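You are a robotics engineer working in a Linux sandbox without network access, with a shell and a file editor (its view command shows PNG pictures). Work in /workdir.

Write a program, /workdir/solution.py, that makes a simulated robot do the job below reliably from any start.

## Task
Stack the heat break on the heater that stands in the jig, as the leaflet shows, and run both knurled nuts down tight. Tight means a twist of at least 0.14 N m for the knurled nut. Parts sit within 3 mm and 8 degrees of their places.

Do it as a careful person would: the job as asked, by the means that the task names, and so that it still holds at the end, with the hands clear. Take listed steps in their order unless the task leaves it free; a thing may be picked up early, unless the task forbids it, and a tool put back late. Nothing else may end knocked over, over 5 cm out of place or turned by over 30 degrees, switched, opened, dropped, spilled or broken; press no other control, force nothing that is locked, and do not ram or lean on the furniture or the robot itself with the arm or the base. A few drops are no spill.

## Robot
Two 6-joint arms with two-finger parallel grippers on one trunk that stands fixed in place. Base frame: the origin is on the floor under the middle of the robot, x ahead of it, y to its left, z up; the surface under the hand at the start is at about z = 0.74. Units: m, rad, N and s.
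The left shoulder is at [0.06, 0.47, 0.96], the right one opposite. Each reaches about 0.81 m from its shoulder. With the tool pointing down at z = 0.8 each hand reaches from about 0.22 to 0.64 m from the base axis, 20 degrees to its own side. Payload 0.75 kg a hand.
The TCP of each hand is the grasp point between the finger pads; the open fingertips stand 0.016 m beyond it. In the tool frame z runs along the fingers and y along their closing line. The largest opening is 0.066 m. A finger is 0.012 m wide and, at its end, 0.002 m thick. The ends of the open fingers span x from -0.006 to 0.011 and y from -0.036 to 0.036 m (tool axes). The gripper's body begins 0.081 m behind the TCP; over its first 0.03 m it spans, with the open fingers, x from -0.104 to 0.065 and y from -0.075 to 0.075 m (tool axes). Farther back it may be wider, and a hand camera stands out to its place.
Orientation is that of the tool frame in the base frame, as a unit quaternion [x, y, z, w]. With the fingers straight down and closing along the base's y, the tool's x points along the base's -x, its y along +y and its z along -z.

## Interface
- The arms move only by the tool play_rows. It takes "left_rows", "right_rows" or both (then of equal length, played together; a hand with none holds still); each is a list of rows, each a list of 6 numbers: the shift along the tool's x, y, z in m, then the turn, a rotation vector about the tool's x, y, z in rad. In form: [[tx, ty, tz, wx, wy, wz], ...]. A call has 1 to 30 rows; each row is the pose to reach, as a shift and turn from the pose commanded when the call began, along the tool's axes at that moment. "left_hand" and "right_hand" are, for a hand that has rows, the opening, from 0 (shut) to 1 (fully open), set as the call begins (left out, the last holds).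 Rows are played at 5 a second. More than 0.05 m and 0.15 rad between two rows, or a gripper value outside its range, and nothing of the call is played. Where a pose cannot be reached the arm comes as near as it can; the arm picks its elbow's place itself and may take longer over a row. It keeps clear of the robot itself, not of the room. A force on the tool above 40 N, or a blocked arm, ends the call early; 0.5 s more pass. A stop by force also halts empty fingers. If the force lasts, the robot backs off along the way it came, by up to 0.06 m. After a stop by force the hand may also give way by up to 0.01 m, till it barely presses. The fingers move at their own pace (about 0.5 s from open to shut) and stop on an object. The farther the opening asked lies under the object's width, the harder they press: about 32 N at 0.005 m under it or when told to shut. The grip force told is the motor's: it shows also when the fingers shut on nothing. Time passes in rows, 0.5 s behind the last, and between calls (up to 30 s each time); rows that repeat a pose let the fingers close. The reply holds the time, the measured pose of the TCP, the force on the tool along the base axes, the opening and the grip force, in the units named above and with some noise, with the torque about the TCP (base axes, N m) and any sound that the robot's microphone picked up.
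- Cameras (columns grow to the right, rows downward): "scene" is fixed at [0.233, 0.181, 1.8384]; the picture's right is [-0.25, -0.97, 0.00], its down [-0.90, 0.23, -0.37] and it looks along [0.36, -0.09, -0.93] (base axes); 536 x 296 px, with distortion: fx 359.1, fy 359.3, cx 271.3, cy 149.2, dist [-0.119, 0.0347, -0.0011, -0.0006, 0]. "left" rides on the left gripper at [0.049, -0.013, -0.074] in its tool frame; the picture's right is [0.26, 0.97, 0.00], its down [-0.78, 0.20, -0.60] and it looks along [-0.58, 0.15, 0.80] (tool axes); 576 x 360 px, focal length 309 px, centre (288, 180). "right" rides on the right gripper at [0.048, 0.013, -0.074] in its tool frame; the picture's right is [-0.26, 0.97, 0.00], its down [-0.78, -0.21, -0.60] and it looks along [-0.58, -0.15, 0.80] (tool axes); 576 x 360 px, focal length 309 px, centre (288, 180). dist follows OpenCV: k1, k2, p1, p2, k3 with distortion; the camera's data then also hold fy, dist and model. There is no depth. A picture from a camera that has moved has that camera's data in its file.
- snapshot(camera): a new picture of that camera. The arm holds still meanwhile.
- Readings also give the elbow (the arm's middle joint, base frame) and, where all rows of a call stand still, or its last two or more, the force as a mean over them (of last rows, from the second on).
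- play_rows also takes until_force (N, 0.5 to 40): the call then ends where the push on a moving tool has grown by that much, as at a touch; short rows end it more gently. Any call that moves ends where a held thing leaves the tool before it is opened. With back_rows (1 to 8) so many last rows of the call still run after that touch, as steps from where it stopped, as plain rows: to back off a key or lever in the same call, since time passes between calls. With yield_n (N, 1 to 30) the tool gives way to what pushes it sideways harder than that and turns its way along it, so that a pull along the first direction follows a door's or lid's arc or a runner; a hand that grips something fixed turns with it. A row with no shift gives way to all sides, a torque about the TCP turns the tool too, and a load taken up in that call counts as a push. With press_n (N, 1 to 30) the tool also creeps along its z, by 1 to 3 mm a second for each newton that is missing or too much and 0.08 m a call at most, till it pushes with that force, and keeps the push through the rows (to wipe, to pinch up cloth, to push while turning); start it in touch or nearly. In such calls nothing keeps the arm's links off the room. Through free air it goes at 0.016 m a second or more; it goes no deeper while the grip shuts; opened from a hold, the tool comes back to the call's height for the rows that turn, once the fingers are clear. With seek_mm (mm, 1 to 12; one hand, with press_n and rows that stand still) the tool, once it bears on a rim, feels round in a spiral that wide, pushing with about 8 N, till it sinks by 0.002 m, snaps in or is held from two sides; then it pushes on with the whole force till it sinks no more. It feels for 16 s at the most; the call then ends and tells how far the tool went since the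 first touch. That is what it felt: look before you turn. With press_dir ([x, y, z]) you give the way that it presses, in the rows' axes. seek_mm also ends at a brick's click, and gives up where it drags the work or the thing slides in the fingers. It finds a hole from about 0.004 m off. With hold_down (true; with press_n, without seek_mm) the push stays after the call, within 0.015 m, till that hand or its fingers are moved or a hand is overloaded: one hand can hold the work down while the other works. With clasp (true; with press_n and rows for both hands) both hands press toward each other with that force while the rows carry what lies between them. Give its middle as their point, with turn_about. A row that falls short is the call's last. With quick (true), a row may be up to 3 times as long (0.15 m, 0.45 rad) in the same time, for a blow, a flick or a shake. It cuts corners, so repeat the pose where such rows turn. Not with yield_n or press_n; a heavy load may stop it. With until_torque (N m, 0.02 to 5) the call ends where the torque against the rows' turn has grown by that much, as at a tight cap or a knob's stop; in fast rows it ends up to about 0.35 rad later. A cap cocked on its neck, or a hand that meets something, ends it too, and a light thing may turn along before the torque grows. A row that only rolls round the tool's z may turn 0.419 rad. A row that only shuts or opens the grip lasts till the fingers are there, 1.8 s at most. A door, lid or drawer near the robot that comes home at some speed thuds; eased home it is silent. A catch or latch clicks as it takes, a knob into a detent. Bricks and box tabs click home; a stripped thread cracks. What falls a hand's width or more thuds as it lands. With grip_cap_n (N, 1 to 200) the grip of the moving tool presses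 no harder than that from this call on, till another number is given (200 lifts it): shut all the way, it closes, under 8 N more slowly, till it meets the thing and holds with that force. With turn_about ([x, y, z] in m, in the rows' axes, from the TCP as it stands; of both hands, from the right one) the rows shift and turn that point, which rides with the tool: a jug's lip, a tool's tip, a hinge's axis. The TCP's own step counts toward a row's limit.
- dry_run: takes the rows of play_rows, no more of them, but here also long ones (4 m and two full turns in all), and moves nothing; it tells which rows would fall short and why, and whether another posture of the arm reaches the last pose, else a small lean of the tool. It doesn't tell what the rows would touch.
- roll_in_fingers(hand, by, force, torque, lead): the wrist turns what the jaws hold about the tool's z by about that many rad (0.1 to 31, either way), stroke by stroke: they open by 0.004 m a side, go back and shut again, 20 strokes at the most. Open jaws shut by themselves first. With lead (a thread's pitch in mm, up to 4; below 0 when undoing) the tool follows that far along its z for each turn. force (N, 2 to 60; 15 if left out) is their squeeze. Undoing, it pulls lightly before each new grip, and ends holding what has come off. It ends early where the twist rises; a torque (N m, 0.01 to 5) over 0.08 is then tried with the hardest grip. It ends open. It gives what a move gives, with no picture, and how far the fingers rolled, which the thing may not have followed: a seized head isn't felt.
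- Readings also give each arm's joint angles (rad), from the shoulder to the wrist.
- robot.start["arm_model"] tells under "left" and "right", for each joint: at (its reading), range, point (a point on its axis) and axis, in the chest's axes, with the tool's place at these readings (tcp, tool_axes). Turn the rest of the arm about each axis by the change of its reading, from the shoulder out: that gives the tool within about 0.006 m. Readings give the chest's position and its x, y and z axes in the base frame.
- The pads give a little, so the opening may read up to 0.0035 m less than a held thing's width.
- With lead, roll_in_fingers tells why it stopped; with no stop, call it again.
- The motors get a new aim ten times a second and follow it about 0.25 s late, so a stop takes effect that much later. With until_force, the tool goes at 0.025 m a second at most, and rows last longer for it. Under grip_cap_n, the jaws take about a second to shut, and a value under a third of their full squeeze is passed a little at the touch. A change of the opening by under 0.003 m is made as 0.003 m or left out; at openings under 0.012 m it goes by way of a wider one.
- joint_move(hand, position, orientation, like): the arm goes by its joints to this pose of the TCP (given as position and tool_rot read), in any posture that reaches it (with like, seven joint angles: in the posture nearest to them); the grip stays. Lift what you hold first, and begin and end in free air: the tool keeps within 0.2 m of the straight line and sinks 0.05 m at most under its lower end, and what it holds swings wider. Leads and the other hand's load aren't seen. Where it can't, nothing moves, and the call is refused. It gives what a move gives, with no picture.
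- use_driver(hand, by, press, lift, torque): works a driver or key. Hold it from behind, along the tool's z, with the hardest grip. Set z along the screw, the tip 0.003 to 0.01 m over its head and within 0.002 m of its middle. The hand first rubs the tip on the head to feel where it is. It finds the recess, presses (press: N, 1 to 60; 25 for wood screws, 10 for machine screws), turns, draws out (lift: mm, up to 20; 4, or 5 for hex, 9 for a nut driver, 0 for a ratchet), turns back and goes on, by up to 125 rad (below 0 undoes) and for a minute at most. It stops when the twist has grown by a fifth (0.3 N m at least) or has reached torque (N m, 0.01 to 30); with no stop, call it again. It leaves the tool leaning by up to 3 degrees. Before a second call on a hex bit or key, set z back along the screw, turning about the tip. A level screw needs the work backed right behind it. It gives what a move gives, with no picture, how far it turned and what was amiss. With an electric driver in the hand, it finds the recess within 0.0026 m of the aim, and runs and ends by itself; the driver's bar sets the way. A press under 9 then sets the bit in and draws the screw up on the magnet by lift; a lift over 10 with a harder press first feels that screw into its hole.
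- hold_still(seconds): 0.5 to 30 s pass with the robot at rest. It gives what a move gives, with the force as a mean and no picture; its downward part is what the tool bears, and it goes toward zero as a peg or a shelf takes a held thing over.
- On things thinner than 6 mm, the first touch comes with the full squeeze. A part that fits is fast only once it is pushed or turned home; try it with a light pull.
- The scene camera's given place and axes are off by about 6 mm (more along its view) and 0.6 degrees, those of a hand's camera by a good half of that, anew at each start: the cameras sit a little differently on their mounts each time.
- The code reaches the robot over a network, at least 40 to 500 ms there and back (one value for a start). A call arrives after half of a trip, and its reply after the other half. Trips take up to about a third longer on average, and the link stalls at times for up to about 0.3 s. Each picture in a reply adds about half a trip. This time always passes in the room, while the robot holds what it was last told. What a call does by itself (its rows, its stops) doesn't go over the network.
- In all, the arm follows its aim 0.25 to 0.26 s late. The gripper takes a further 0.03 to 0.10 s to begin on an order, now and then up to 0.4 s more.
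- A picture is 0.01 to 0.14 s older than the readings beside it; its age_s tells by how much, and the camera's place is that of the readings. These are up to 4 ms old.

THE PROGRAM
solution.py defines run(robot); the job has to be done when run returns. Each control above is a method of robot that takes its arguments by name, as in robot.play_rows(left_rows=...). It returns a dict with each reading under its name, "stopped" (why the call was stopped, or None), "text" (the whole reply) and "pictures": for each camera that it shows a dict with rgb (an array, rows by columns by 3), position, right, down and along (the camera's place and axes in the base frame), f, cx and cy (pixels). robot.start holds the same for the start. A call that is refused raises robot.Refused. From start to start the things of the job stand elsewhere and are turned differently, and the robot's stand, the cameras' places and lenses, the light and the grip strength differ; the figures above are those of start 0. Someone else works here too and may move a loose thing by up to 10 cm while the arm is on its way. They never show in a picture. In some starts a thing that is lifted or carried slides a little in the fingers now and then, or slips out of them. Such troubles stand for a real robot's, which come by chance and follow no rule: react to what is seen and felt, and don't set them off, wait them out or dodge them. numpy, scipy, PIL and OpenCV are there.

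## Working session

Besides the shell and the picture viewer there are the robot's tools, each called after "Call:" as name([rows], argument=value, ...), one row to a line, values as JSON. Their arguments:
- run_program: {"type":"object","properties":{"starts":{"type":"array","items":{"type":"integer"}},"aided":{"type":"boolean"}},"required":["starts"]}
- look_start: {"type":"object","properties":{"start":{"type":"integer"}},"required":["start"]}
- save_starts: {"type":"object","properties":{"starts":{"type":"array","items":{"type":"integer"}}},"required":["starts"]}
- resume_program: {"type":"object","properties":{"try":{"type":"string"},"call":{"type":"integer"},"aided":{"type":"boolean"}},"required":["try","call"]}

Start 0 reads:
time_s: 0.0
left_position: [0.2754, 0.0886, 1.0883]
left_tool_rot: [0.002, 1.0, 0.01, -0.005]
left_ft_force: [-0.4, -0.5, 0.0]
left_torque: [-0.03, 0.02, 0.01]
left_finger_gap: 0.066
left_grip_force: 0.1
left_joint angles: [1.058, 0.312, 0.0, 1.054, 0.0, 1.798, 1.052]
left_elbow: [0.1331, 0.34, 1.2271]
right_position: [0.3015, -0.1845, 1.0719]
right_tool_rot: [-0.003, 1.0, -0.008, -0.007]
right_ft_force: [-0.3, -0.3, 0.6]
right_torque: [-0.01, 0.0, 0.03]
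right_finger_gap: 0.066
right_grip_force: 0.0
right_joint angles: [0.867, 0.065, 0.0, 1.454, 0.0, 1.646, 0.862]
right_elbow: [0.1112, -0.4101, 1.2562]
chest position: [0.0, 0.0001, 0.9601]
chest axes: [[1.0, 0.0, 0.0], [0.0, 1.0, 0.0], [0.0, 0.0, 1.0]]
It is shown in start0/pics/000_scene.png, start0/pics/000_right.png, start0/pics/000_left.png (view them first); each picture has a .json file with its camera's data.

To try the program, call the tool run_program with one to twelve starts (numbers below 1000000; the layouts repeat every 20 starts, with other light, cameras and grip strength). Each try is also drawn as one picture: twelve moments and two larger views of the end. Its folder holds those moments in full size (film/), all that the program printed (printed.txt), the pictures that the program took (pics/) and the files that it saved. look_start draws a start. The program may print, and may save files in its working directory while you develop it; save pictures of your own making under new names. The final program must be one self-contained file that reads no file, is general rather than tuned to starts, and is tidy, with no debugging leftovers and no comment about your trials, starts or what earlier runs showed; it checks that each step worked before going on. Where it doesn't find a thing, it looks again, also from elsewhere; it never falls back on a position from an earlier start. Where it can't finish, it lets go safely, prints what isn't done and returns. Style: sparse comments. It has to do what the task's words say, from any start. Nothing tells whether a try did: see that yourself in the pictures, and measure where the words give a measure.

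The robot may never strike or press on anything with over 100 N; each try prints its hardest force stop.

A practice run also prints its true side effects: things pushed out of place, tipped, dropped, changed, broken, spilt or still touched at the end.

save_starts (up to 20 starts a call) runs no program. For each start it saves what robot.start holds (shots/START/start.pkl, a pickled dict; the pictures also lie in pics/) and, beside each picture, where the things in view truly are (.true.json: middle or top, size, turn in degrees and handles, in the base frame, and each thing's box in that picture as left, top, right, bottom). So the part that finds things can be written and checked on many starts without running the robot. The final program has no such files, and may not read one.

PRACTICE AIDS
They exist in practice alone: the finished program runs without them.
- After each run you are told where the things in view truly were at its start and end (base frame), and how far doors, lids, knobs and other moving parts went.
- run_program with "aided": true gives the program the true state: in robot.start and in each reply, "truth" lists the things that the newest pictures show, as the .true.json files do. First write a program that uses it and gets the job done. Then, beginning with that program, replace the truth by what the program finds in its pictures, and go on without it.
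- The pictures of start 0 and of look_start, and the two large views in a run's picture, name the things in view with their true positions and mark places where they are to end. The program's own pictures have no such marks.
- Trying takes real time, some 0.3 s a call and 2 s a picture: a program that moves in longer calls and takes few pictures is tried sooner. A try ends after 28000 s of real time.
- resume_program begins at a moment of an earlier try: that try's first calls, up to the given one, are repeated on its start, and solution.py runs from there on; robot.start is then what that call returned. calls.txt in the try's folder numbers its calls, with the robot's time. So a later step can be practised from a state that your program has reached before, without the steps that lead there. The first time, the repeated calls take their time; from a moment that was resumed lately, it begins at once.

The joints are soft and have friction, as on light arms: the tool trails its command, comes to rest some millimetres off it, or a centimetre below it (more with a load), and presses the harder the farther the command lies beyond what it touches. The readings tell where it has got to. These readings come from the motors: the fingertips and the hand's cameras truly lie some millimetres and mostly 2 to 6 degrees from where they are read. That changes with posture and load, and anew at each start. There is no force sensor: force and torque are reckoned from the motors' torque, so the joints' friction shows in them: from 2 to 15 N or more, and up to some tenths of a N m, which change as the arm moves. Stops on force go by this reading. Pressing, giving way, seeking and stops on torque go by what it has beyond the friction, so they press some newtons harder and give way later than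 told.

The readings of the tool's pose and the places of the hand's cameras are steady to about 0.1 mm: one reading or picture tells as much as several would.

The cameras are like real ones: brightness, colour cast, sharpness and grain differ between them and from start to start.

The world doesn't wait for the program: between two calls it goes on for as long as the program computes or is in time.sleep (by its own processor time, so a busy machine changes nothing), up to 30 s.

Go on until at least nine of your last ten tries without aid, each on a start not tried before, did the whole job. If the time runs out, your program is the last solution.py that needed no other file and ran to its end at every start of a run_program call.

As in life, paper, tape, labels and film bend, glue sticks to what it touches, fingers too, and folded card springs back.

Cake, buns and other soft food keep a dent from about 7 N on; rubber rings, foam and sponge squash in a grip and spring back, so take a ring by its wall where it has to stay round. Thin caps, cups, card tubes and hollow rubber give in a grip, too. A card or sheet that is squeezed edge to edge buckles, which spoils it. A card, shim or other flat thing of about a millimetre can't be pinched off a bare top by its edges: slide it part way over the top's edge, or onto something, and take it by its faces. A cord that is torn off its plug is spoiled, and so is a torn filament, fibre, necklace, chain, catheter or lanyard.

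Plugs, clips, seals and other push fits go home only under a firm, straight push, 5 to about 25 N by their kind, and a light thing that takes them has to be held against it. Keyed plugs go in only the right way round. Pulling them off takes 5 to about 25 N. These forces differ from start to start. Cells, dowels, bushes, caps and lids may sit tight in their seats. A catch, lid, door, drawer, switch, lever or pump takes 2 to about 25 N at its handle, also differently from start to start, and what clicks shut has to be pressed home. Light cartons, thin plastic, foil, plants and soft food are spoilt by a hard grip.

```bash
cd /workdir && ls -laR . | head -50 && cat start0/pics/*.json && nproc && free -g
```

```text
.:
total 16
drwxr-xr-x  4 agent agent 4096 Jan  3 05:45 .
drwxr-xr-x 22 root  root  4096 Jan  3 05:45 ..
drwxr-xr-x  2 agent agent 4096 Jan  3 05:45 pics
drwxr-xr-x  3 agent agent 4096 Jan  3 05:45 start0

./pics:
total 8
drwxr-xr-x 2 agent agent 4096 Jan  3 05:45 .
drwxr-xr-x 4 agent agent 4096 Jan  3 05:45 ..

./start0:
total 12
drwxr-xr-x 3 agent agent 4096 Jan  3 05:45 .
drwxr-xr-x 4 agent agent 4096 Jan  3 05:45 ..
drwxr-xr-x 2 agent agent 4096 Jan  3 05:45 pics

./start0/pics:
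total 908
drwxr-xr-x 2 agent agent   4096 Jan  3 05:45 .
drwxr-xr-x 3 agent agent   4096 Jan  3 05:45 ..
-rw-r--r-- 1 agent agent    196 Jan  1  1970 000_left.json
-rw-r--r-- 1 agent agent 333895 Jan  1  1970 000_left.png
-rw-r--r-- 1 agent agent    201 Jan  1  1970 000_right.json
-rw-r--r-- 1 agent agent 321773 Jan  1  1970 000_right.png
-rw-r--r-- 1 agent agent    272 Jan  1  1970 000_scene.json
-rw-r--r-- 1 agent agent 247922 Jan  1  1970 000_scene.png
{"position": [0.2286, 0.0737, 1.1631], "right": [-0.2528, 0.9673, 0.0219], "down": [0.7824, 0.1911, 0.5927], "along": [0.5691, 0.167, -0.805], "f": 309.4, "cx": 288.0, "cy": 180.0, "age_s": 0.052}{"position": [0.2535, -0.1709, 1.1456], "right": [0.2506, 0.9679, -0.0194], "down": [0.7851, -0.1915, 0.5891], "along": [0.5664, -0.1629, -0.8078], "f": 309.4, "cx": 288.0, "cy": 180.0, "age_s": 0.024}{"position": [0.233, 0.181, 1.8384], "right": [-0.2493, -0.9684, 0.0], "down": [-0.9, 0.2317, -0.3691], "along": [0.3575, -0.092, -0.9294], "f": 359.1, "cx": 271.3, "cy": 149.2, "fy": 359.3, "dist": [-0.119, 0.0347, -0.0011, -0.0006, 0], "model": "radial", "age_s": 0.085}2
               total        used        free      shared  buff/cache   available
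Mem:               3           0           3           0           0           3
Swap:              0           0           0
```

View /workdir/start0/pics/000_scene.png

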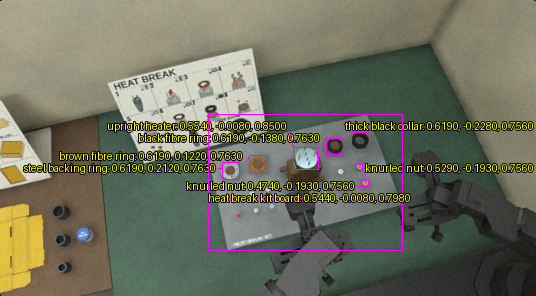

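View /workdir/start0/pics/000_right.png

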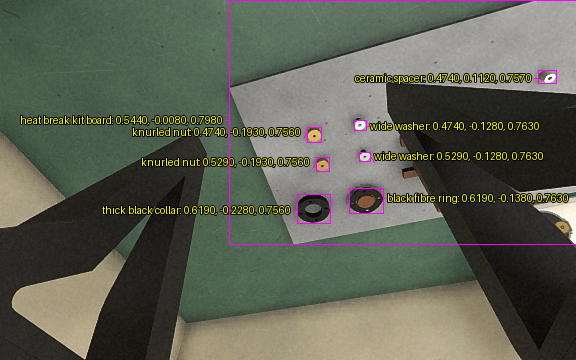

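View /workdir/start0/pics/000_left.png

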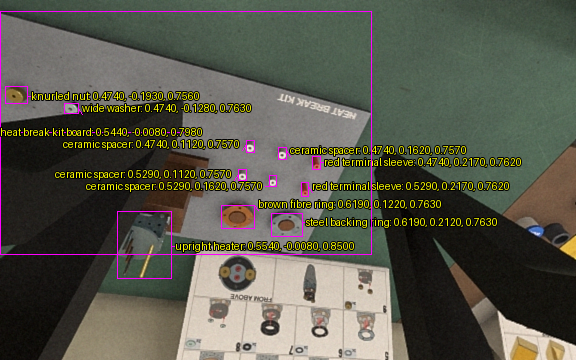

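Call:
save_starts(starts=[0,1,2,3,4,5,6,7,8,9,10,11,12,13,14,15,16,17,18,19])

```text
shots/0: start.pkl, pics/000_scene.true.json, pics/000_right.true.json, pics/000_left.true.json
shots/1: start.pkl, pics/000_scene.true.json, pics/000_right.true.json, pics/000_left.true.json
shots/2: start.pkl, pics/000_scene.true.json, pics/000_right.true.json, pics/000_left.true.json
shots/3: start.pkl, pics/000_scene.true.json, pics/000_right.true.json, pics/000_left.true.json
shots/4: start.pkl, pics/000_scene.true.json, pics/000_right.true.json, pics/000_left.true.json
shots/5: start.pkl, pics/000_scene.true.json, pics/000_right.true.json, pics/000_left.true.json
shots/6: start.pkl, pics/000_scene.true.json, pics/000_right.true.json, pics/000_left.true.json
shots/7: start.pkl, pics/000_scene.true.json, pics/000_right.true.json, pics/000_left.true.json
shots/8: start.pkl, pics/000_scene.true.json, pics/000_right.true.json, pics/000_left.true.json
shots/9: start.pkl, pics/000_scene.true.json, pics/000_right.true.json, pics/000_left.true.json
shots/10: start.pkl, pics/000_scene.true.json, pics/000_right.true.json, pics/000_left.true.json
shots/11: start.pkl, pics/000_scene.true.json, pics/000_right.true.json, pics/000_left.true.json
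shots/12: start.pkl, pics/000_scene.true.json, pics/000_right.true.json, pics/000_left.true.json
shots/13: start.pkl, pics/000_scene.true.json, pics/000_right.true.json, pics/000_left.true.json
shots/14: start.pkl, pics/000_scene.true.json, pics/000_right.true.json, pics/000_left.true.json
shots/15: start.pkl, pics/000_scene.true.json, pics/000_right.true.json, pics/000_left.true.json
shots/16: start.pkl, pics/000_scene.true.json, pics/000_right.true.json, pics/000_left.true.json
shots/17: start.pkl, pics/000_scene.true.json, pics/000_right.true.json, pics/000_left.true.json
shots/18: start.pkl, pics/000_scene.true.json, pics/000_right.true.json, pics/000_left.true.json
shots/19: start.pkl, pics/000_scene.true.json, pics/000_right.true.json, pics/000_left.true.json
```

Call:
look_start(start=1)

```text
time_s: 0.0
left_position: [0.3303, 0.1282, 1.0425]
left_tool_rot: [0.001, 1.0, 0.01, -0.007]
left_ft_force: [0.0, -0.7, -0.3]
left_torque: [-0.03, 0.02, 0.01]
left_finger_gap: 0.0661
left_grip_force: 0.0
left_joint angles: [0.902, 0.283, 0.0, 1.253, 0.0, 1.63, 0.901]
left_elbow: [0.147, 0.36, 1.2321]
right_position: [0.3571, -0.2164, 1.0425]
right_tool_rot: [-0.002, 1.0, -0.008, -0.009]
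right_ft_force: [-0.5, 0.1, -0.7]
right_torque: [-0.01, 0.03, 0.0]
right_finger_gap: 0.0661
right_grip_force: 0.0
right_joint angles: [0.707, 0.122, 0.0, 1.477, 0.0, 1.567, 0.702]
right_elbow: [0.133, -0.4081, 1.2509]
chest position: [-0.0001, 0.0, 0.9601]
chest axes: [[1.0, 0.0, 0.0], [0.0, 1.0, 0.0], [0.0, 0.0, 1.0]]
pictures: runs/002_start1/pics/000_scene.png, runs/002_start1/pics/000_right.png, runs/002_start1/pics/000_left.png
```

```bash
cd /workdir && ls shots/0 shots/0/pics && cat shots/0/pics/000_scene.true.json && echo && cat shots/0/pics/000_left.true.json && python3 -c "
import pickle
d=pickle.load(open('shots/0/start.pkl','rb'))
for k,v in d.items():
    if k!='pictures': print(k,v)
for k,v in d['pictures'].items():
    print(k,{a:(b if a!='rgb' else b.shape) for a,b in v.items()})
"; python3 -c "import cv2,scipy,numpy;print(cv2.__version__,scipy.__version__,numpy.__version__)"; python3 --version; pip list 2>/dev/null
```

```text
shots/0:
pics
start.pkl

shots/0/pics:
000_left.json
000_left.png
000_left.true.json
000_right.json
000_right.png
000_right.true.json
000_scene.json
000_scene.png
000_scene.true.json
{"time_s": 0.0, "things": [{"name": "brown fibre ring", "centre": [0.619, 0.122, 0.763], "size": [0.057, 0.057, 0.002], "yaw": -90.0, "tilt": 0, "foot_top_z": [0.762, 0.764], "box": [249, 155, 267, 173]}, {"name": "steel backing ring", "centre": [0.619, 0.212, 0.763], "size": [0.057, 0.057, 0.002], "yaw": -90.0, "tilt": 0, "foot_top_z": [0.762, 0.764], "box": [222, 162, 239, 179]}, {"name": "black fibre ring", "centre": [0.619, -0.138, 0.763], "size": [0.057, 0.057, 0.002], "yaw": -90.0, "tilt": 0, "foot_top_z": [0.762, 0.764], "box": [326, 138, 343, 154]}, {"name": "thick black collar", "centre": [0.619, -0.228, 0.756], "size": [0.057, 0.057, 0.012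], "yaw": -90.0, "tilt": 0, "foot_top_z": [0.75, 0.762], "box": [351, 132, 369, 149]}, {"name": "ceramic spacer", "centre": [0.529, 0.112, 0.757], "size": [0.012, 0.012, 0.014], "yaw": -90.0, "tilt": 0, "foot_top_z": [0.75, 0.764]}, {"name": "ceramic spacer", "centre": [0.529, 0.162, 0.757], "size": [0.012, 0.012, 0.014], "yaw": -90.0, "tilt": 0, "foot_top_z": [0.75, 0.764]}, {"name": "ceramic spacer", "centre": [0.474, 0.112, 0.757], "size": [0.012, 0.012, 0.014], "yaw": -90.0, "tilt": 0, "foot_top_z": [0.75, 0.764]}, {"name": "ceramic spacer", "centre": [0.474, 0.162, 0.757], "size": [0.012, 0.012, 0.014], "yaw": -90.0, "tilt": 0, "foot_top_z": [0.75, 0.764]}, {"name": "red terminal sleeve", "centre": [0.529, 0.217, 0.762], "size": [0.01, 0.01, 0.025], "yaw": -90.0, "tilt": 0, "foot_top_z": [0.75, 0.775]}, {"name": "wide washer", "centre": [0.529, -0.128, 0.763], "size": [0.016, 0.016, 0.002], "yaw": -90.0, "tilt": 0, "foot_top_z": [0.762, 0.764]}, {"name": "red terminal sleeve", "centre": [0.474, 0.217, 0.762], "size": [0.01, 0.01, 0.025], "yaw": -90.0, "tilt": 0, "foot_top_z": [0.75, 0.775]}, {"name": "wide washer", "centre": [0.474, -0.128, 0.763], "size": [0.016, 0.016, 0.002], "yaw": -90.0, "tilt": 0, "foot_top_z": [0.762, 0.764]}, {"name": "knurled nut", "centre": [0.529, -0.193, 0.756], "size": [0.02, 0.02, 0.013], "yaw": -90.0, "tilt": 0, "foot_top_z": [0.75, 0.763], "box": [355, 164, 362, 171]}, {"name": "knurled nut", "centre": [0.474, -0.193, 0.756], "size": [0.02, 0.02, 0.013], "yaw": -90.0, "tilt": 0, "foot_top_z": [0.75, 0.763], "box": [361, 180, 368, 186]}, {"name": "upright heater", "centre": [0.554, -0.008, 0.85], "size": [0.066, 0.062, 0.192], "yaw": -90.0, "tilt": 0, "foot_top_z": [0.754, 0.946], "box": [293, 147, 318, 169]}, {"name": "heat break kit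 board", "centre": [0.544, -0.008, 0.798], "size": [0.56, 0.33, 0.116], "yaw": -90.0, "tilt": 0, "foot_top_z": [0.74, 0.856], "box": [208, 114, 402, 250]}]}
{"time_s": 0.0, "things": [{"name": "brown fibre ring", "centre": [0.619, 0.122, 0.763], "size": [0.057, 0.057, 0.002], "yaw": -90.0, "tilt": 0, "foot_top_z": [0.762, 0.764], "box": [221, 205, 254, 228]}, {"name": "steel backing ring", "centre": [0.619, 0.212, 0.763], "size": [0.057, 0.057, 0.002], "yaw": -90.0, "tilt": 0, "foot_top_z": [0.762, 0.764], "box": [271, 213, 302, 236]}, {"name": "black fibre ring", "centre": [0.619, -0.138, 0.763], "size": [0.057, 0.057, 0.002], "yaw": -90.0, "tilt": 0, "foot_top_z": [0.762, 0.764]}, {"name": "thick black collar", "centre": [0.619, -0.228, 0.756], "size": [0.057, 0.057, 0.012], "yaw": -90.0, "tilt": 0, "foot_top_z": [0.75, 0.762]}, {"name": "ceramic spacer", "centre": [0.529, 0.112, 0.757], "size": [0.012, 0.012, 0.014], "yaw": -90.0, "tilt": 0, "foot_top_z": [0.75, 0.764], "box": [238, 169, 246, 180]}, {"name": "ceramic spacer", "centre": [0.529, 0.162, 0.757], "size": [0.012, 0.012, 0.014], "yaw": -90.0, "tilt": 0, "foot_top_z": [0.75, 0.764], "box": [269, 175, 276, 186]}, {"name": "ceramic spacer", "centre": [0.474, 0.112, 0.757], "size": [0.012, 0.012, 0.014], "yaw": -90.0, "tilt": 0, "foot_top_z": [0.75, 0.764], "box": [246, 140, 254, 152]}, {"name": "ceramic spacer", "centre": [0.474, 0.162, 0.757], "size": [0.012, 0.012, 0.014], "yaw": -90.0, "tilt": 0, "foot_top_z": [0.75, 0.764], "box": [278, 147, 286, 159]}, {"name": "red terminal sleeve", "centre": [0.529, 0.217, 0.762], "size": [0.01, 0.01, 0.025], "yaw": -90.0, "tilt": 0, "foot_top_z": [0.75, 0.775], "box": [301, 182, 308, 196]}, {"name": "wide washer", "centre": [0.529, -0.128, 0.763], "size": [0.016, 0.016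, 0.002], "yaw": -90.0, "tilt": 0, "foot_top_z": [0.762, 0.764]}, {"name": "red terminal sleeve", "centre": [0.474, 0.217, 0.762], "size": [0.01, 0.01, 0.025], "yaw": -90.0, "tilt": 0, "foot_top_z": [0.75, 0.775], "box": [312, 156, 320, 169]}, {"name": "wide washer", "centre": [0.474, -0.128, 0.763], "size": [0.016, 0.016, 0.002], "yaw": -90.0, "tilt": 0, "foot_top_z": [0.762, 0.764], "box": [64, 103, 78, 113]}, {"name": "knurled nut", "centre": [0.529, -0.193, 0.756], "size": [0.02, 0.02, 0.013], "yaw": -90.0, "tilt": 0, "foot_top_z": [0.75, 0.763]}, {"name": "knurled nut", "centre": [0.474, -0.193, 0.756], "size": [0.02, 0.02, 0.013], "yaw": -90.0, "tilt": 0, "foot_top_z": [0.75, 0.763], "box": [5, 86, 27, 103]}, {"name": "upright heater", "centre": [0.554, -0.008, 0.85], "size": [0.066, 0.062, 0.192], "yaw": -90.0, "tilt": 0, "foot_top_z": [0.754, 0.946], "box": [117, 211, 171, 278]}, {"name": "heat break kit board", "centre": [0.544, -0.008, 0.798], "size": [0.56, 0.33, 0.116], "yaw": -90.0, "tilt": 0, "foot_top_z": [0.74, 0.856], "box": [0, 11, 371, 254]}]}stopped None
text time_s: 0.0
left_position: [0.2754, 0.0886, 1.0883]
left_tool_rot: [0.002, 1.0, 0.01, -0.005]
left_ft_force: [-0.4, -0.5, 0.0]
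left_torque: [-0.03, 0.02, 0.01]
left_finger_gap: 0.066
left_grip_force: 0.1
left_joint angles: [1.058, 0.312, 0.0, 1.054, 0.0, 1.798, 1.052]
left_elbow: [0.1331, 0.34, 1.2271]
right_position: [0.3015, -0.1845, 1.0719]
right_tool_rot: [-0.003, 1.0, -0.008, -0.007]
right_ft_force: [-0.3, -0.3, 0.6]
right_torque: [-0.01, 0.0, 0.03]
right_finger_gap: 0.066
right_grip_force: 0.0
right_joint angles: [0.867, 0.065, 0.0, 1.454, 0.0, 1.646, 0.862]
right_elbow: [0.1112, -0.4101, 1.2562]
chest position: [0.0, 0.0001, 0.9601]
chest axes: [[1.0, 0.0, 0.0], [0.0, 1.0, 0.0], [0.0, 0.0, 1.0]]
time_s 0.0
left_position [0.2754, 0.0886, 1.0883]
left_tool_rot [0.002, 1.0, 0.01, -0.005]
left_ft_force [-0.4, -0.5, 0.0]
left_torque [-0.03, 0.02, 0.01]
left_finger_gap 0.066
left_grip_force 0.1
left_joint angles [1.058, 0.312, 0.0, 1.054, 0.0, 1.798, 1.052]
left_elbow [0.1331, 0.34, 1.2271]
right_position [0.3015, -0.1845, 1.0719]
right_tool_rot [-0.003, 1.0, -0.008, -0.007]
right_ft_force [-0.3, -0.3, 0.6]
right_torque [-0.01, 0.0, 0.03]
right_finger_gap 0.066
right_grip_force 0.0
right_joint angles [0.867, 0.065, 0.0, 1.454, 0.0, 1.646, 0.862]
right_elbow [0.1112, -0.4101, 1.2562]
chest position [0.0, 0.0001, 0.9601]
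chest axes [[1.0, 0.0, 0.0], [0.0, 1.0, 0.0], [0.0, 0.0, 1.0]]
arm_model {'left': {'at': [1.0568, 0.31241, 0.0, 1.054, 0.00017, 1.79804, 1.05208], 'range': [[-3.05433, 3.05433], [-1.81514, 1.22173], [0.0, 0.0], [0.03491, 3.10669], [-3.05433, 3.05433], [-1.8326, 2.19911], [-3.05433, 3.05433]], 'point': [[0.06, 0.47, -0.048], [0.06, 0.47, 0.0], [0.06, 0.47, 0.0], [0.1332, 0.3403, 0.2672], [0.2295, 0.1698, 0.3077], [0.2776, 0.0845, 0.328], [0.2764, 0.0866, 0.2233]], 'axis': [[0.0, 0.0, -1.0], [0.8708, 0.4916, 0.0], [0.0, 0.0, 0.0], [0.8708, 0.4916, 0.0], [-0.4814, 0.8527, -0.2029], [0.8708, 0.4916, -0.0001], [0.0113, -0.0199, 0.9997]], 'slides': [False, False, False, False, False, False, False], 'tcp': [0.2754, 0.0885, 0.1283], 'tool_axes': [[-0.9999, 0.0038, 0.0106], [0.004, 0.9998, 0.0198], [-0.0105, 0.0199, -0.9997]]}, 'right': {'at': [0.86795, 0.06388, 0.0, 1.45386, 0.0007, 1.64585, 0.86272], 'range': [[-3.05433, 3.05433], [-1.81514, 1.22173], [0.0, 0.0], [0.03491, 3.10669], [-3.05433, 3.05433], [-1.8326, 2.19911], [-3.05433, 3.05433]], 'point': [[0.06, -0.47, -0.0481], [0.06, -0.47, 0.0], [0.06, -0.47, 0.0], [0.1108, -0.41, 0.2956], [0.2399, -0.2576, 0.3062], [0.3044, -0.1814, 0.3115], [0.3029, -0.1832, 0.2067]], 'axis': [[0.0, 0.0, 1.0], [-0.7631, 0.6463, 0.0], [0.0, 0.0, 0.0], [-0.7631, 0.6463, 0.0], [0.6454, 0.762, 0.0529], [-0.7631, 0.6463, 0.0006], [-0.0148, -0.0165, -0.9998]], 'slides': [False, False, False, False, False, False, False], 'tcp': [0.3015, -0.1847, 0.1118], 'tool_axes': [[-0.9999, -0.0044, 0.0141], [-0.0047, 0.9999, -0.0164], [-0.014, -0.0165, -0.9998]]}}
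scene {'position': array([0.233 , 0.181 , 1.8384]), 'right': array([-0.2493, -0.9684,  0.    ]), 'down': array([-0.9   ,  0.2317, -0.3691]), 'along': array([ 0.3575, -0.092 , -0.9294]), 'f': 359.1, 'cx': 271.3, 'cy': 149.2, 'fy': 359.3, 'dist': array([-0.119 ,  0.0347, -0.0011, -0.0006,  0.    ]), 'model': 'radial', 'age_s': 0.085, 'rgb': (296, 536, 3)}
right {'position': array([ 0.2535, -0.1709,  1.1456]), 'right': array([ 0.2506,  0.9679, -0.0194]), 'down': array([ 0.7851, -0.1915,  0.5891]), 'along': array([ 0.5664, -0.1629, -0.8078]), 'f': 309.4, 'cx': 288.0, 'cy': 180.0, 'age_s': 0.024, 'rgb': (360, 576, 3)}
left {'position': array([0.2286, 0.0737, 1.1631]), 'right': array([-0.2528,  0.9673,  0.0219]), 'down': array([0.7824, 0.1911, 0.5927]), 'along': array([ 0.5691,  0.167 , -0.805 ]), 'f': 309.4, 'cx': 288.0, 'cy': 180.0, 'age_s': 0.052, 'rgb': (360, 576, 3)}
4.12.0 1.16.1 2.3.5
Python 3.13.15
```

```bash
cd /workdir && python3 -c "
import pickle,cv2,numpy as np
for cam in ['scene','left','right']:
  ims=[]
  for s in range(20):
    d=pickle.load(open(f'shots/{s}/start.pkl','rb'))
    im=d['pictures'][cam]['rgb'][:,:,::-1].copy()
    cv2.putText(im,str(s),(5,20),0,0.7,(0,255,255),2)
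    ims.append(im)
  for k in range(2):
    rows=[np.hstack(ims[i:i+3]+[np.zeros_like(ims[0])]*(3-len(ims[i:i+3]))) for i in range(k*12,min(20,k*12+12),3)]
    cv2.imwrite(f'pics/all_{cam}{k}.png',np.vstack(rows))
"
```

```text
(no output)
```

View /workdir/pics/all_scene0.png

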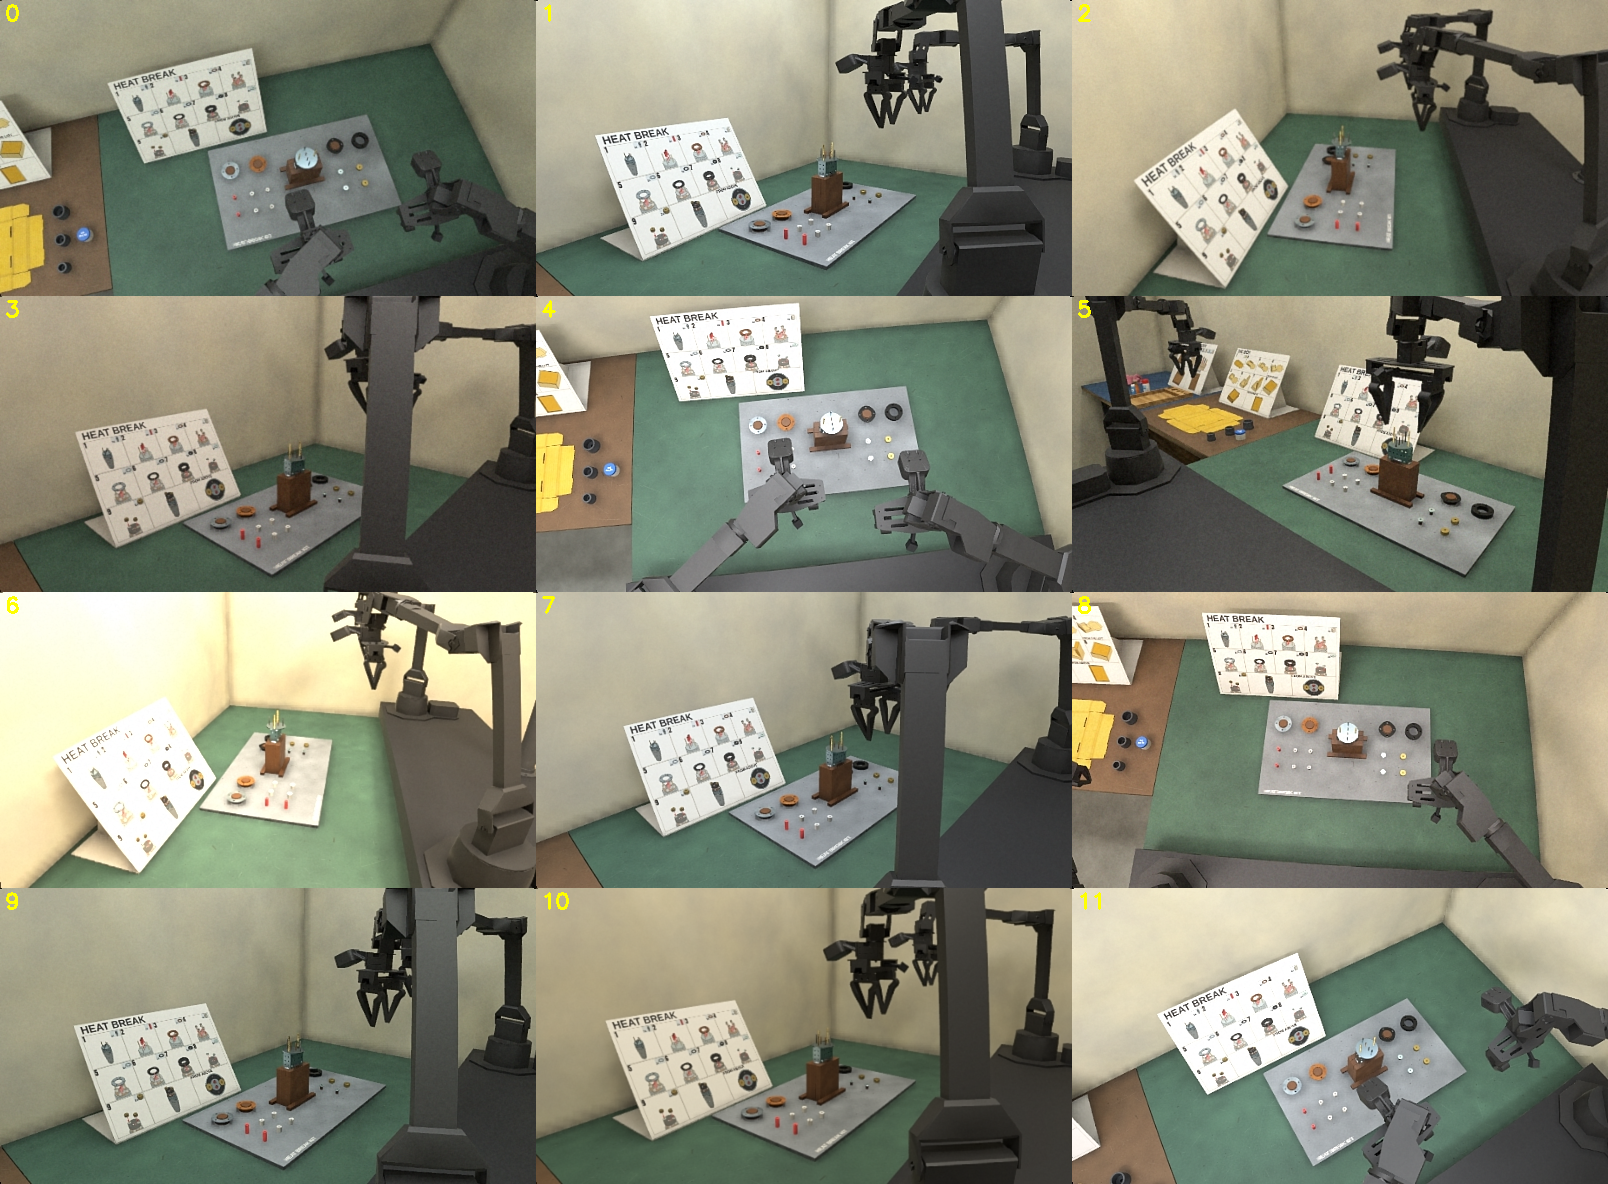

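View /workdir/pics/all_scene1.png

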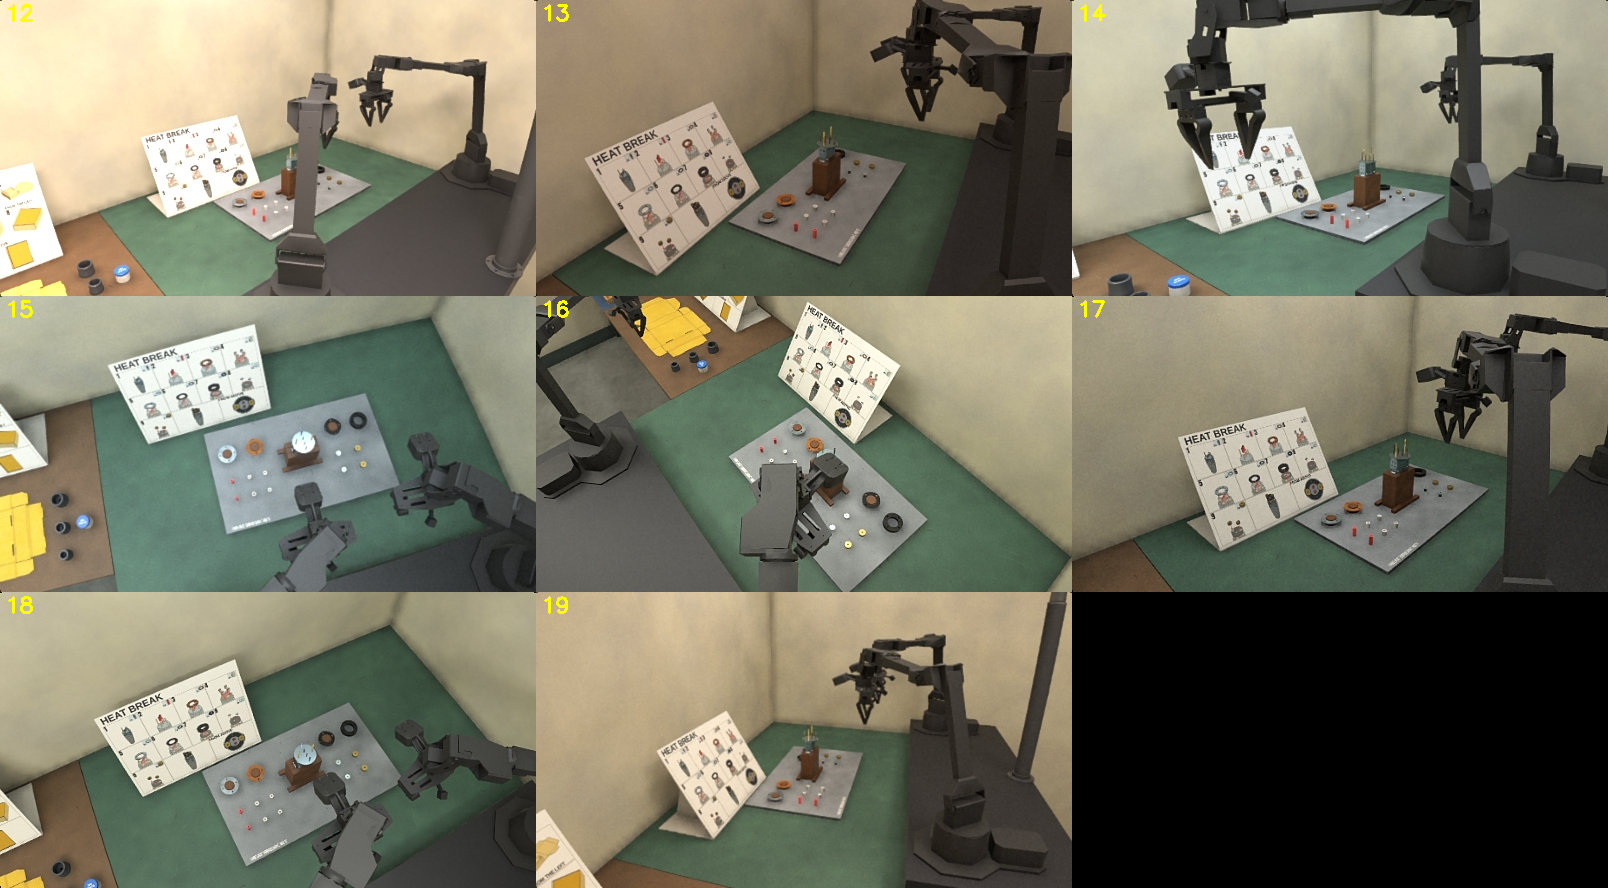

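View /workdir/pics/all_left0.png

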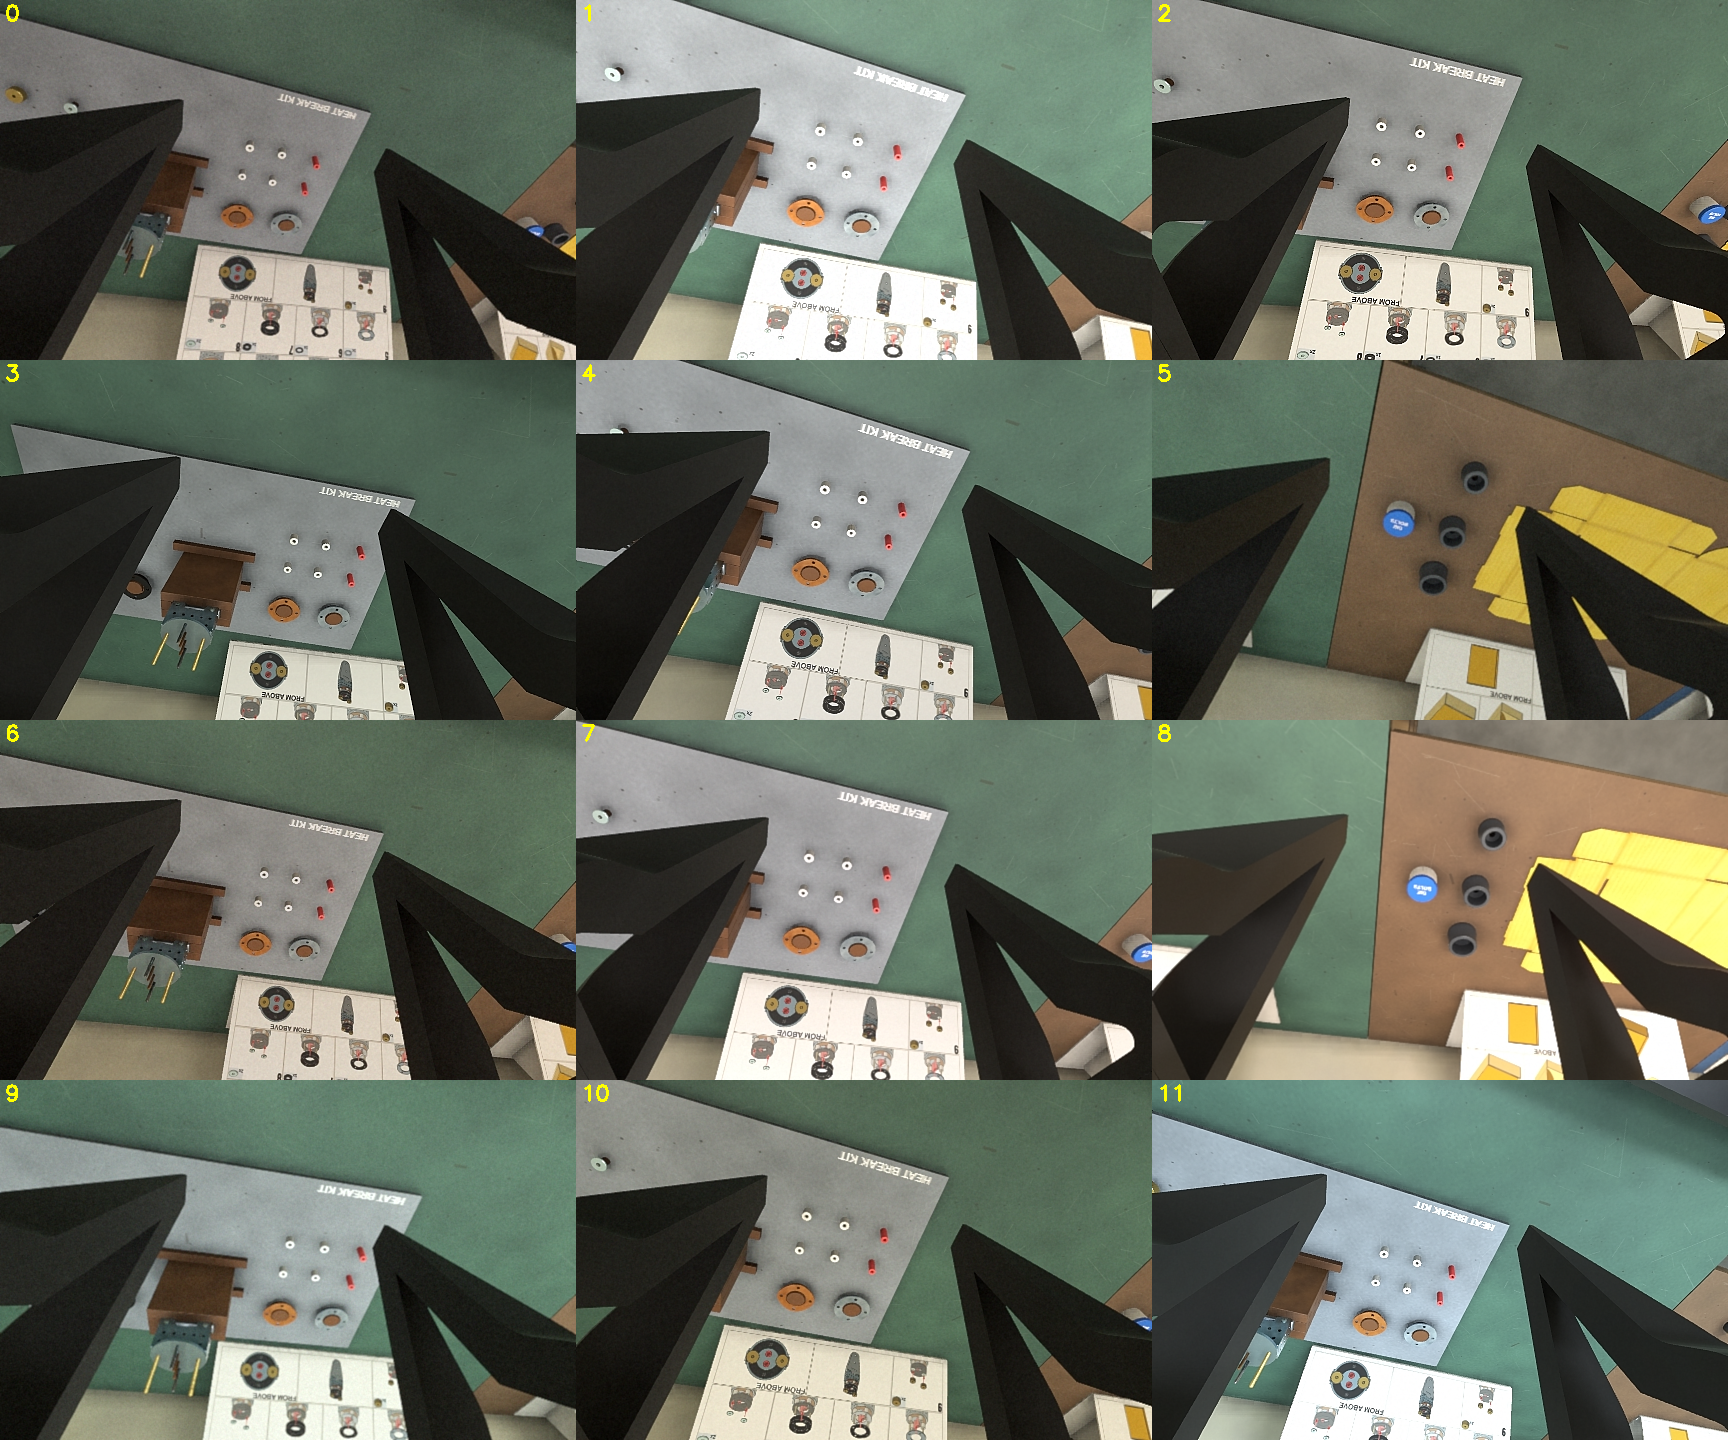

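```bash
cd /workdir && python3 -c "
import json,pickle,numpy as np
for s in range(20):
    T=json.load(open(f'shots/{s}/pics/000_scene.true.json'))['things']
    d=pickle.load(open(f'shots/{s}/start.pkl','rb'))
    b=[t for t in T if 'board' in t['name']][0]
    print(s,b['centre'],b['yaw'],b['size'],b['foot_top_z'],d['left_position'],d['right_position'],d['chest position'], d['pictures']['scene']['position'])
    a=np.radians(b['yaw']+90);R=np.array([[np.cos(a),np.sin(a)],[-np.sin(a),np.cos(a)]])
    print('   ',' '.join('%s(%d,%d,%d)'%(t['name'].split()[0][:5]+t['name'].split()[-1][:3],*np.round(R@(np.array(t['centre'][:2])-b['centre'][:2])*1000),t['yaw']-b['yaw']) for t in T))
    print('   ',set((t['name'][:8],tuple(t['size'])) for t in T) if s<3 else '')
"
```

```text
0 [0.544, -0.008, 0.798] -90.0 [0.56, 0.33, 0.116] [0.74, 0.856] [0.2754, 0.0886, 1.0883] [0.3015, -0.1845, 1.0719] [0.0, 0.0001, 0.9601] [0.233  0.181  1.8384]
    brownrin(75,130,0) steelrin(75,220,0) blackrin(75,-130,0) thickcol(75,-220,0) ceramspa(-15,120,0) ceramspa(-15,170,0) ceramspa(-70,120,0) ceramspa(-70,170,0) redsle(-15,225,0) widewas(-15,-120,0) redsle(-70,225,0) widewas(-70,-120,0) knurlnut(-15,-185,0) knurlnut(-70,-185,0) uprighea(10,0,0) heatboa(0,0,0)
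    {('thick bl', (0.057, 0.057, 0.012)), ('ceramic ', (0.012, 0.012, 0.014)), ('steel ba', (0.057, 0.057, 0.002)), ('upright ', (0.066, 0.062, 0.192)), ('black fi', (0.057, 0.057, 0.002)), ('red term', (0.01, 0.01, 0.025)), ('wide was', (0.016, 0.016, 0.002)), ('heat bre', (0.56, 0.33, 0.116)), ('brown fi', (0.057, 0.057, 0.002)), ('knurled ', (0.02, 0.02, 0.013))}
1 [0.544, -0.008, 0.798] -90.0 [0.56, 0.33, 0.116] [0.74, 0.856] [0.3303, 0.1282, 1.0425] [0.3571, -0.2164, 1.0425] [-0.0001, 0.0, 0.9601] [0.0345 0.8512 1.1283]
    brownrin(75,130,0) steelrin(75,220,0) blackrin(75,-130,0) thickcol(75,-220,0) ceramspa(-15,120,0) ceramspa(-15,170,0) ceramspa(-70,120,0) ceramspa(-70,170,0) redsle(-15,225,0) widewas(-15,-120,0) redsle(-70,225,0) widewas(-70,-120,0) knurlnut(-15,-185,0) knurlnut(-70,-185,0) uprighea(10,0,0) heatboa(0,0,0)
    {('thick bl', (0.057, 0.057, 0.012)), ('ceramic ', (0.012, 0.012, 0.014)), ('steel ba', (0.057, 0.057, 0.002)), ('upright ', (0.066, 0.062, 0.192)), ('black fi', (0.057, 0.057, 0.002)), ('red term', (0.01, 0.01, 0.025)), ('wide was', (0.016, 0.016, 0.002)), ('heat bre', (0.56, 0.33, 0.116)), ('brown fi', (0.057, 0.057, 0.002)), ('knurled ', (0.02, 0.02, 0.013))}
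2 [0.544, -0.008, 0.798] -90.0 [0.56, 0.33, 0.116] [0.74, 0.856] [0.3306, 0.1252, 1.0424] [0.3549, -0.2204, 1.0434] [-0.0, -0.0, 0.9599] [0.4046 0.89   1.3263]
    brownrin(75,130,0) steelrin(75,220,0) blackrin(75,-130,0) thickcol(75,-220,0) ceramspa(-15,120,0) ceramspa(-15,170,0) ceramspa(-70,120,0) ceramspa(-70,170,0) redsle(-15,225,0) redsle(-70,225,0) widewas(-70,-120,0) knurlnut(-15,-185,0) knurlnut(-70,-185,0) uprighea(10,0,0) heatboa(0,0,0)
    {('thick bl', (0.057, 0.057, 0.012)), ('ceramic ', (0.012, 0.012, 0.014)), ('steel ba', (0.057, 0.057, 0.002)), ('upright ', (0.066, 0.062, 0.192)), ('black fi', (0.057, 0.057, 0.002)), ('red term', (0.01, 0.01, 0.025)), ('wide was', (0.016, 0.016, 0.002)), ('heat bre', (0.56, 0.33, 0.116)), ('brown fi', (0.057, 0.057, 0.002)), ('knurled ', (0.02, 0.02, 0.013))}
3 [0.544, -0.008, 0.798] -90.0 [0.56, 0.33, 0.116] [0.74, 0.856] [0.2793, 0.0783, 1.0878] [0.3209, -0.1467, 1.0426] [-0.0, -0.0001, 0.9602] [-0.0596  0.7383  1.2071]
    brownrin(75,130,0) steelrin(75,220,0) blackrin(75,-130,0) thickcol(75,-220,0) ceramspa(-15,120,0) ceramspa(-15,170,0) ceramspa(-70,120,0) ceramspa(-70,170,0) redsle(-15,225,0) widewas(-15,-120,0) redsle(-70,225,0) widewas(-70,-120,0) knurlnut(-15,-185,0) knurlnut(-70,-185,0) uprighea(10,0,0) heatboa(0,0,0)
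    
4 [0.544, -0.008, 0.798] -90.0 [0.56, 0.33, 0.116] [0.74, 0.856] [0.3321, 0.1236, 1.0425] [0.2666, -0.1135, 1.1069] [-0.0002, -0.0001, 0.96] [0.2281 0.0875 1.8437]
    brownrin(75,130,0) steelrin(75,220,0) blackrin(75,-130,0) thickcol(75,-220,0) ceramspa(-15,120,0) ceramspa(-15,170,0) ceramspa(-70,120,0) ceramspa(-70,170,0) redsle(-15,225,0) widewas(-15,-120,0) redsle(-70,225,0) widewas(-70,-120,0) knurlnut(-15,-185,0) knurlnut(-70,-185,0) uprighea(10,0,0) heatboa(0,0,0)
    Traceback (most recent call last):
  File "<string>", line 6, in <module>
    b=[t for t in T if 'board' in t['name']][0]
      ~~~~~~~~~~~~~~~~~~~~~~~~~~~~~~~~~~~~~~^^^
IndexError: list index out of range
```

```bash
cd /workdir && python3 -c "
import json,pickle,numpy as np
for s in range(20):
    T=[]
    for c in ['scene','left','right']:
        for t in json.load(open(f'shots/{s}/pics/000_{c}.true.json'))['things']:
            t.pop('box',None)
            if t not in T: T.append(t)
    d=pickle.load(open(f'shots/{s}/start.pkl','rb'))
    b=[t for t in T if 'heater' in t['name']][0]
    print(s,b['centre'],b['yaw'],b['size'],b['foot_top_z'],d['left_position'],d['right_position'], d['pictures']['scene']['position'],d['pictures']['scene']['f'],d['pictures']['left']['f'],d['pictures']['right']['f'])
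    a=np.radians(b['yaw']+90);R=np.array([[np.cos(a),np.sin(a)],[-np.sin(a),np.cos(a)]])
    print('   ',' '.join('%s(%d,%d,%d)'%(t['name'].split()[0][:3]+t['name'].split()[-1][:1],*np.round(R@(np.array(t['centre'][:2])-b['centre'][:2])*1000),t['yaw']-b['yaw']) for t in T))
"
```

```text
0 [0.554, -0.008, 0.85] -90.0 [0.066, 0.062, 0.192] [0.754, 0.946] [0.2754, 0.0886, 1.0883] [0.3015, -0.1845, 1.0719] [0.233  0.181  1.8384] 359.1 309.4 309.4
    bror(65,130,0) ster(65,220,0) blar(65,-130,0) thic(65,-220,0) cers(-25,120,0) cers(-25,170,0) cers(-80,120,0) cers(-80,170,0) reds(-25,225,0) widw(-25,-120,0) reds(-80,225,0) widw(-80,-120,0) knun(-25,-185,0) knun(-80,-185,0) uprh(0,0,0) heab(-10,0,0)
1 [0.554, -0.008, 0.85] -90.0 [0.066, 0.062, 0.192] [0.754, 0.946] [0.3303, 0.1282, 1.0425] [0.3571, -0.2164, 1.0425] [0.0345 0.8512 1.1283] 359.1 309.4 309.4
    bror(65,130,0) ster(65,220,0) blar(65,-130,0) thic(65,-220,0) cers(-25,120,0) cers(-25,170,0) cers(-80,120,0) cers(-80,170,0) reds(-25,225,0) widw(-25,-120,0) reds(-80,225,0) widw(-80,-120,0) knun(-25,-185,0) knun(-80,-185,0) uprh(0,0,0) heab(-10,0,0)
2 [0.554, -0.008, 0.85] -90.0 [0.066, 0.062, 0.192] [0.754, 0.946] [0.3306, 0.1252, 1.0424] [0.3549, -0.2204, 1.0434] [0.4046 0.89   1.3263] 323.3 309.4 309.4
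    bror(65,130,0) ster(65,220,0) blar(65,-130,0) thic(65,-220,0) cers(-25,120,0) cers(-25,170,0) cers(-80,120,0) cers(-80,170,0) reds(-25,225,0) reds(-80,225,0) widw(-80,-120,0) knun(-25,-185,0) knun(-80,-185,0) uprh(0,0,0) heab(-10,0,0)
3 [0.554, -0.008, 0.85] -90.0 [0.066, 0.062, 0.192] [0.754, 0.946] [0.2793, 0.0783, 1.0878] [0.3209, -0.1467, 1.0426] [-0.0596  0.7383  1.2071] 359.1 309.4 309.4
    bror(65,130,0) ster(65,220,0) blar(65,-130,0) thic(65,-220,0) cers(-25,120,0) cers(-25,170,0) cers(-80,120,0) cers(-80,170,0) reds(-25,225,0) widw(-25,-120,0) reds(-80,225,0) widw(-80,-120,0) knun(-25,-185,0) knun(-80,-185,0) uprh(0,0,0) heab(-10,0,0)
4 [0.554, -0.008, 0.85] -90.0 [0.066, 0.062, 0.192] [0.754, 0.946] [0.3321, 0.1236, 1.0425] [0.2666, -0.1135, 1.1069] [0.2281 0.0875 1.8437] 359.1 309.4 309.4
    bror(65,130,0) ster(65,220,0) blar(65,-130,0) thic(65,-220,0) cers(-25,120,0) cers(-25,170,0) cers(-80,120,0) cers(-80,170,0) reds(-25,225,0) widw(-25,-120,0) reds(-80,225,0) widw(-80,-120,0) knun(-25,-185,0) knun(-80,-185,0) uprh(0,0,0) heab(-10,0,0)Traceback (most recent call last):
  File "<string>", line 10, in <module>
    b=[t for t in T if 'heater' in t['name']][0]
      ~~~~~~~~~~~~~~~~~~~~~~~~~~~~~~~~~~~~~~~^^^
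IndexError: list index out of range
```

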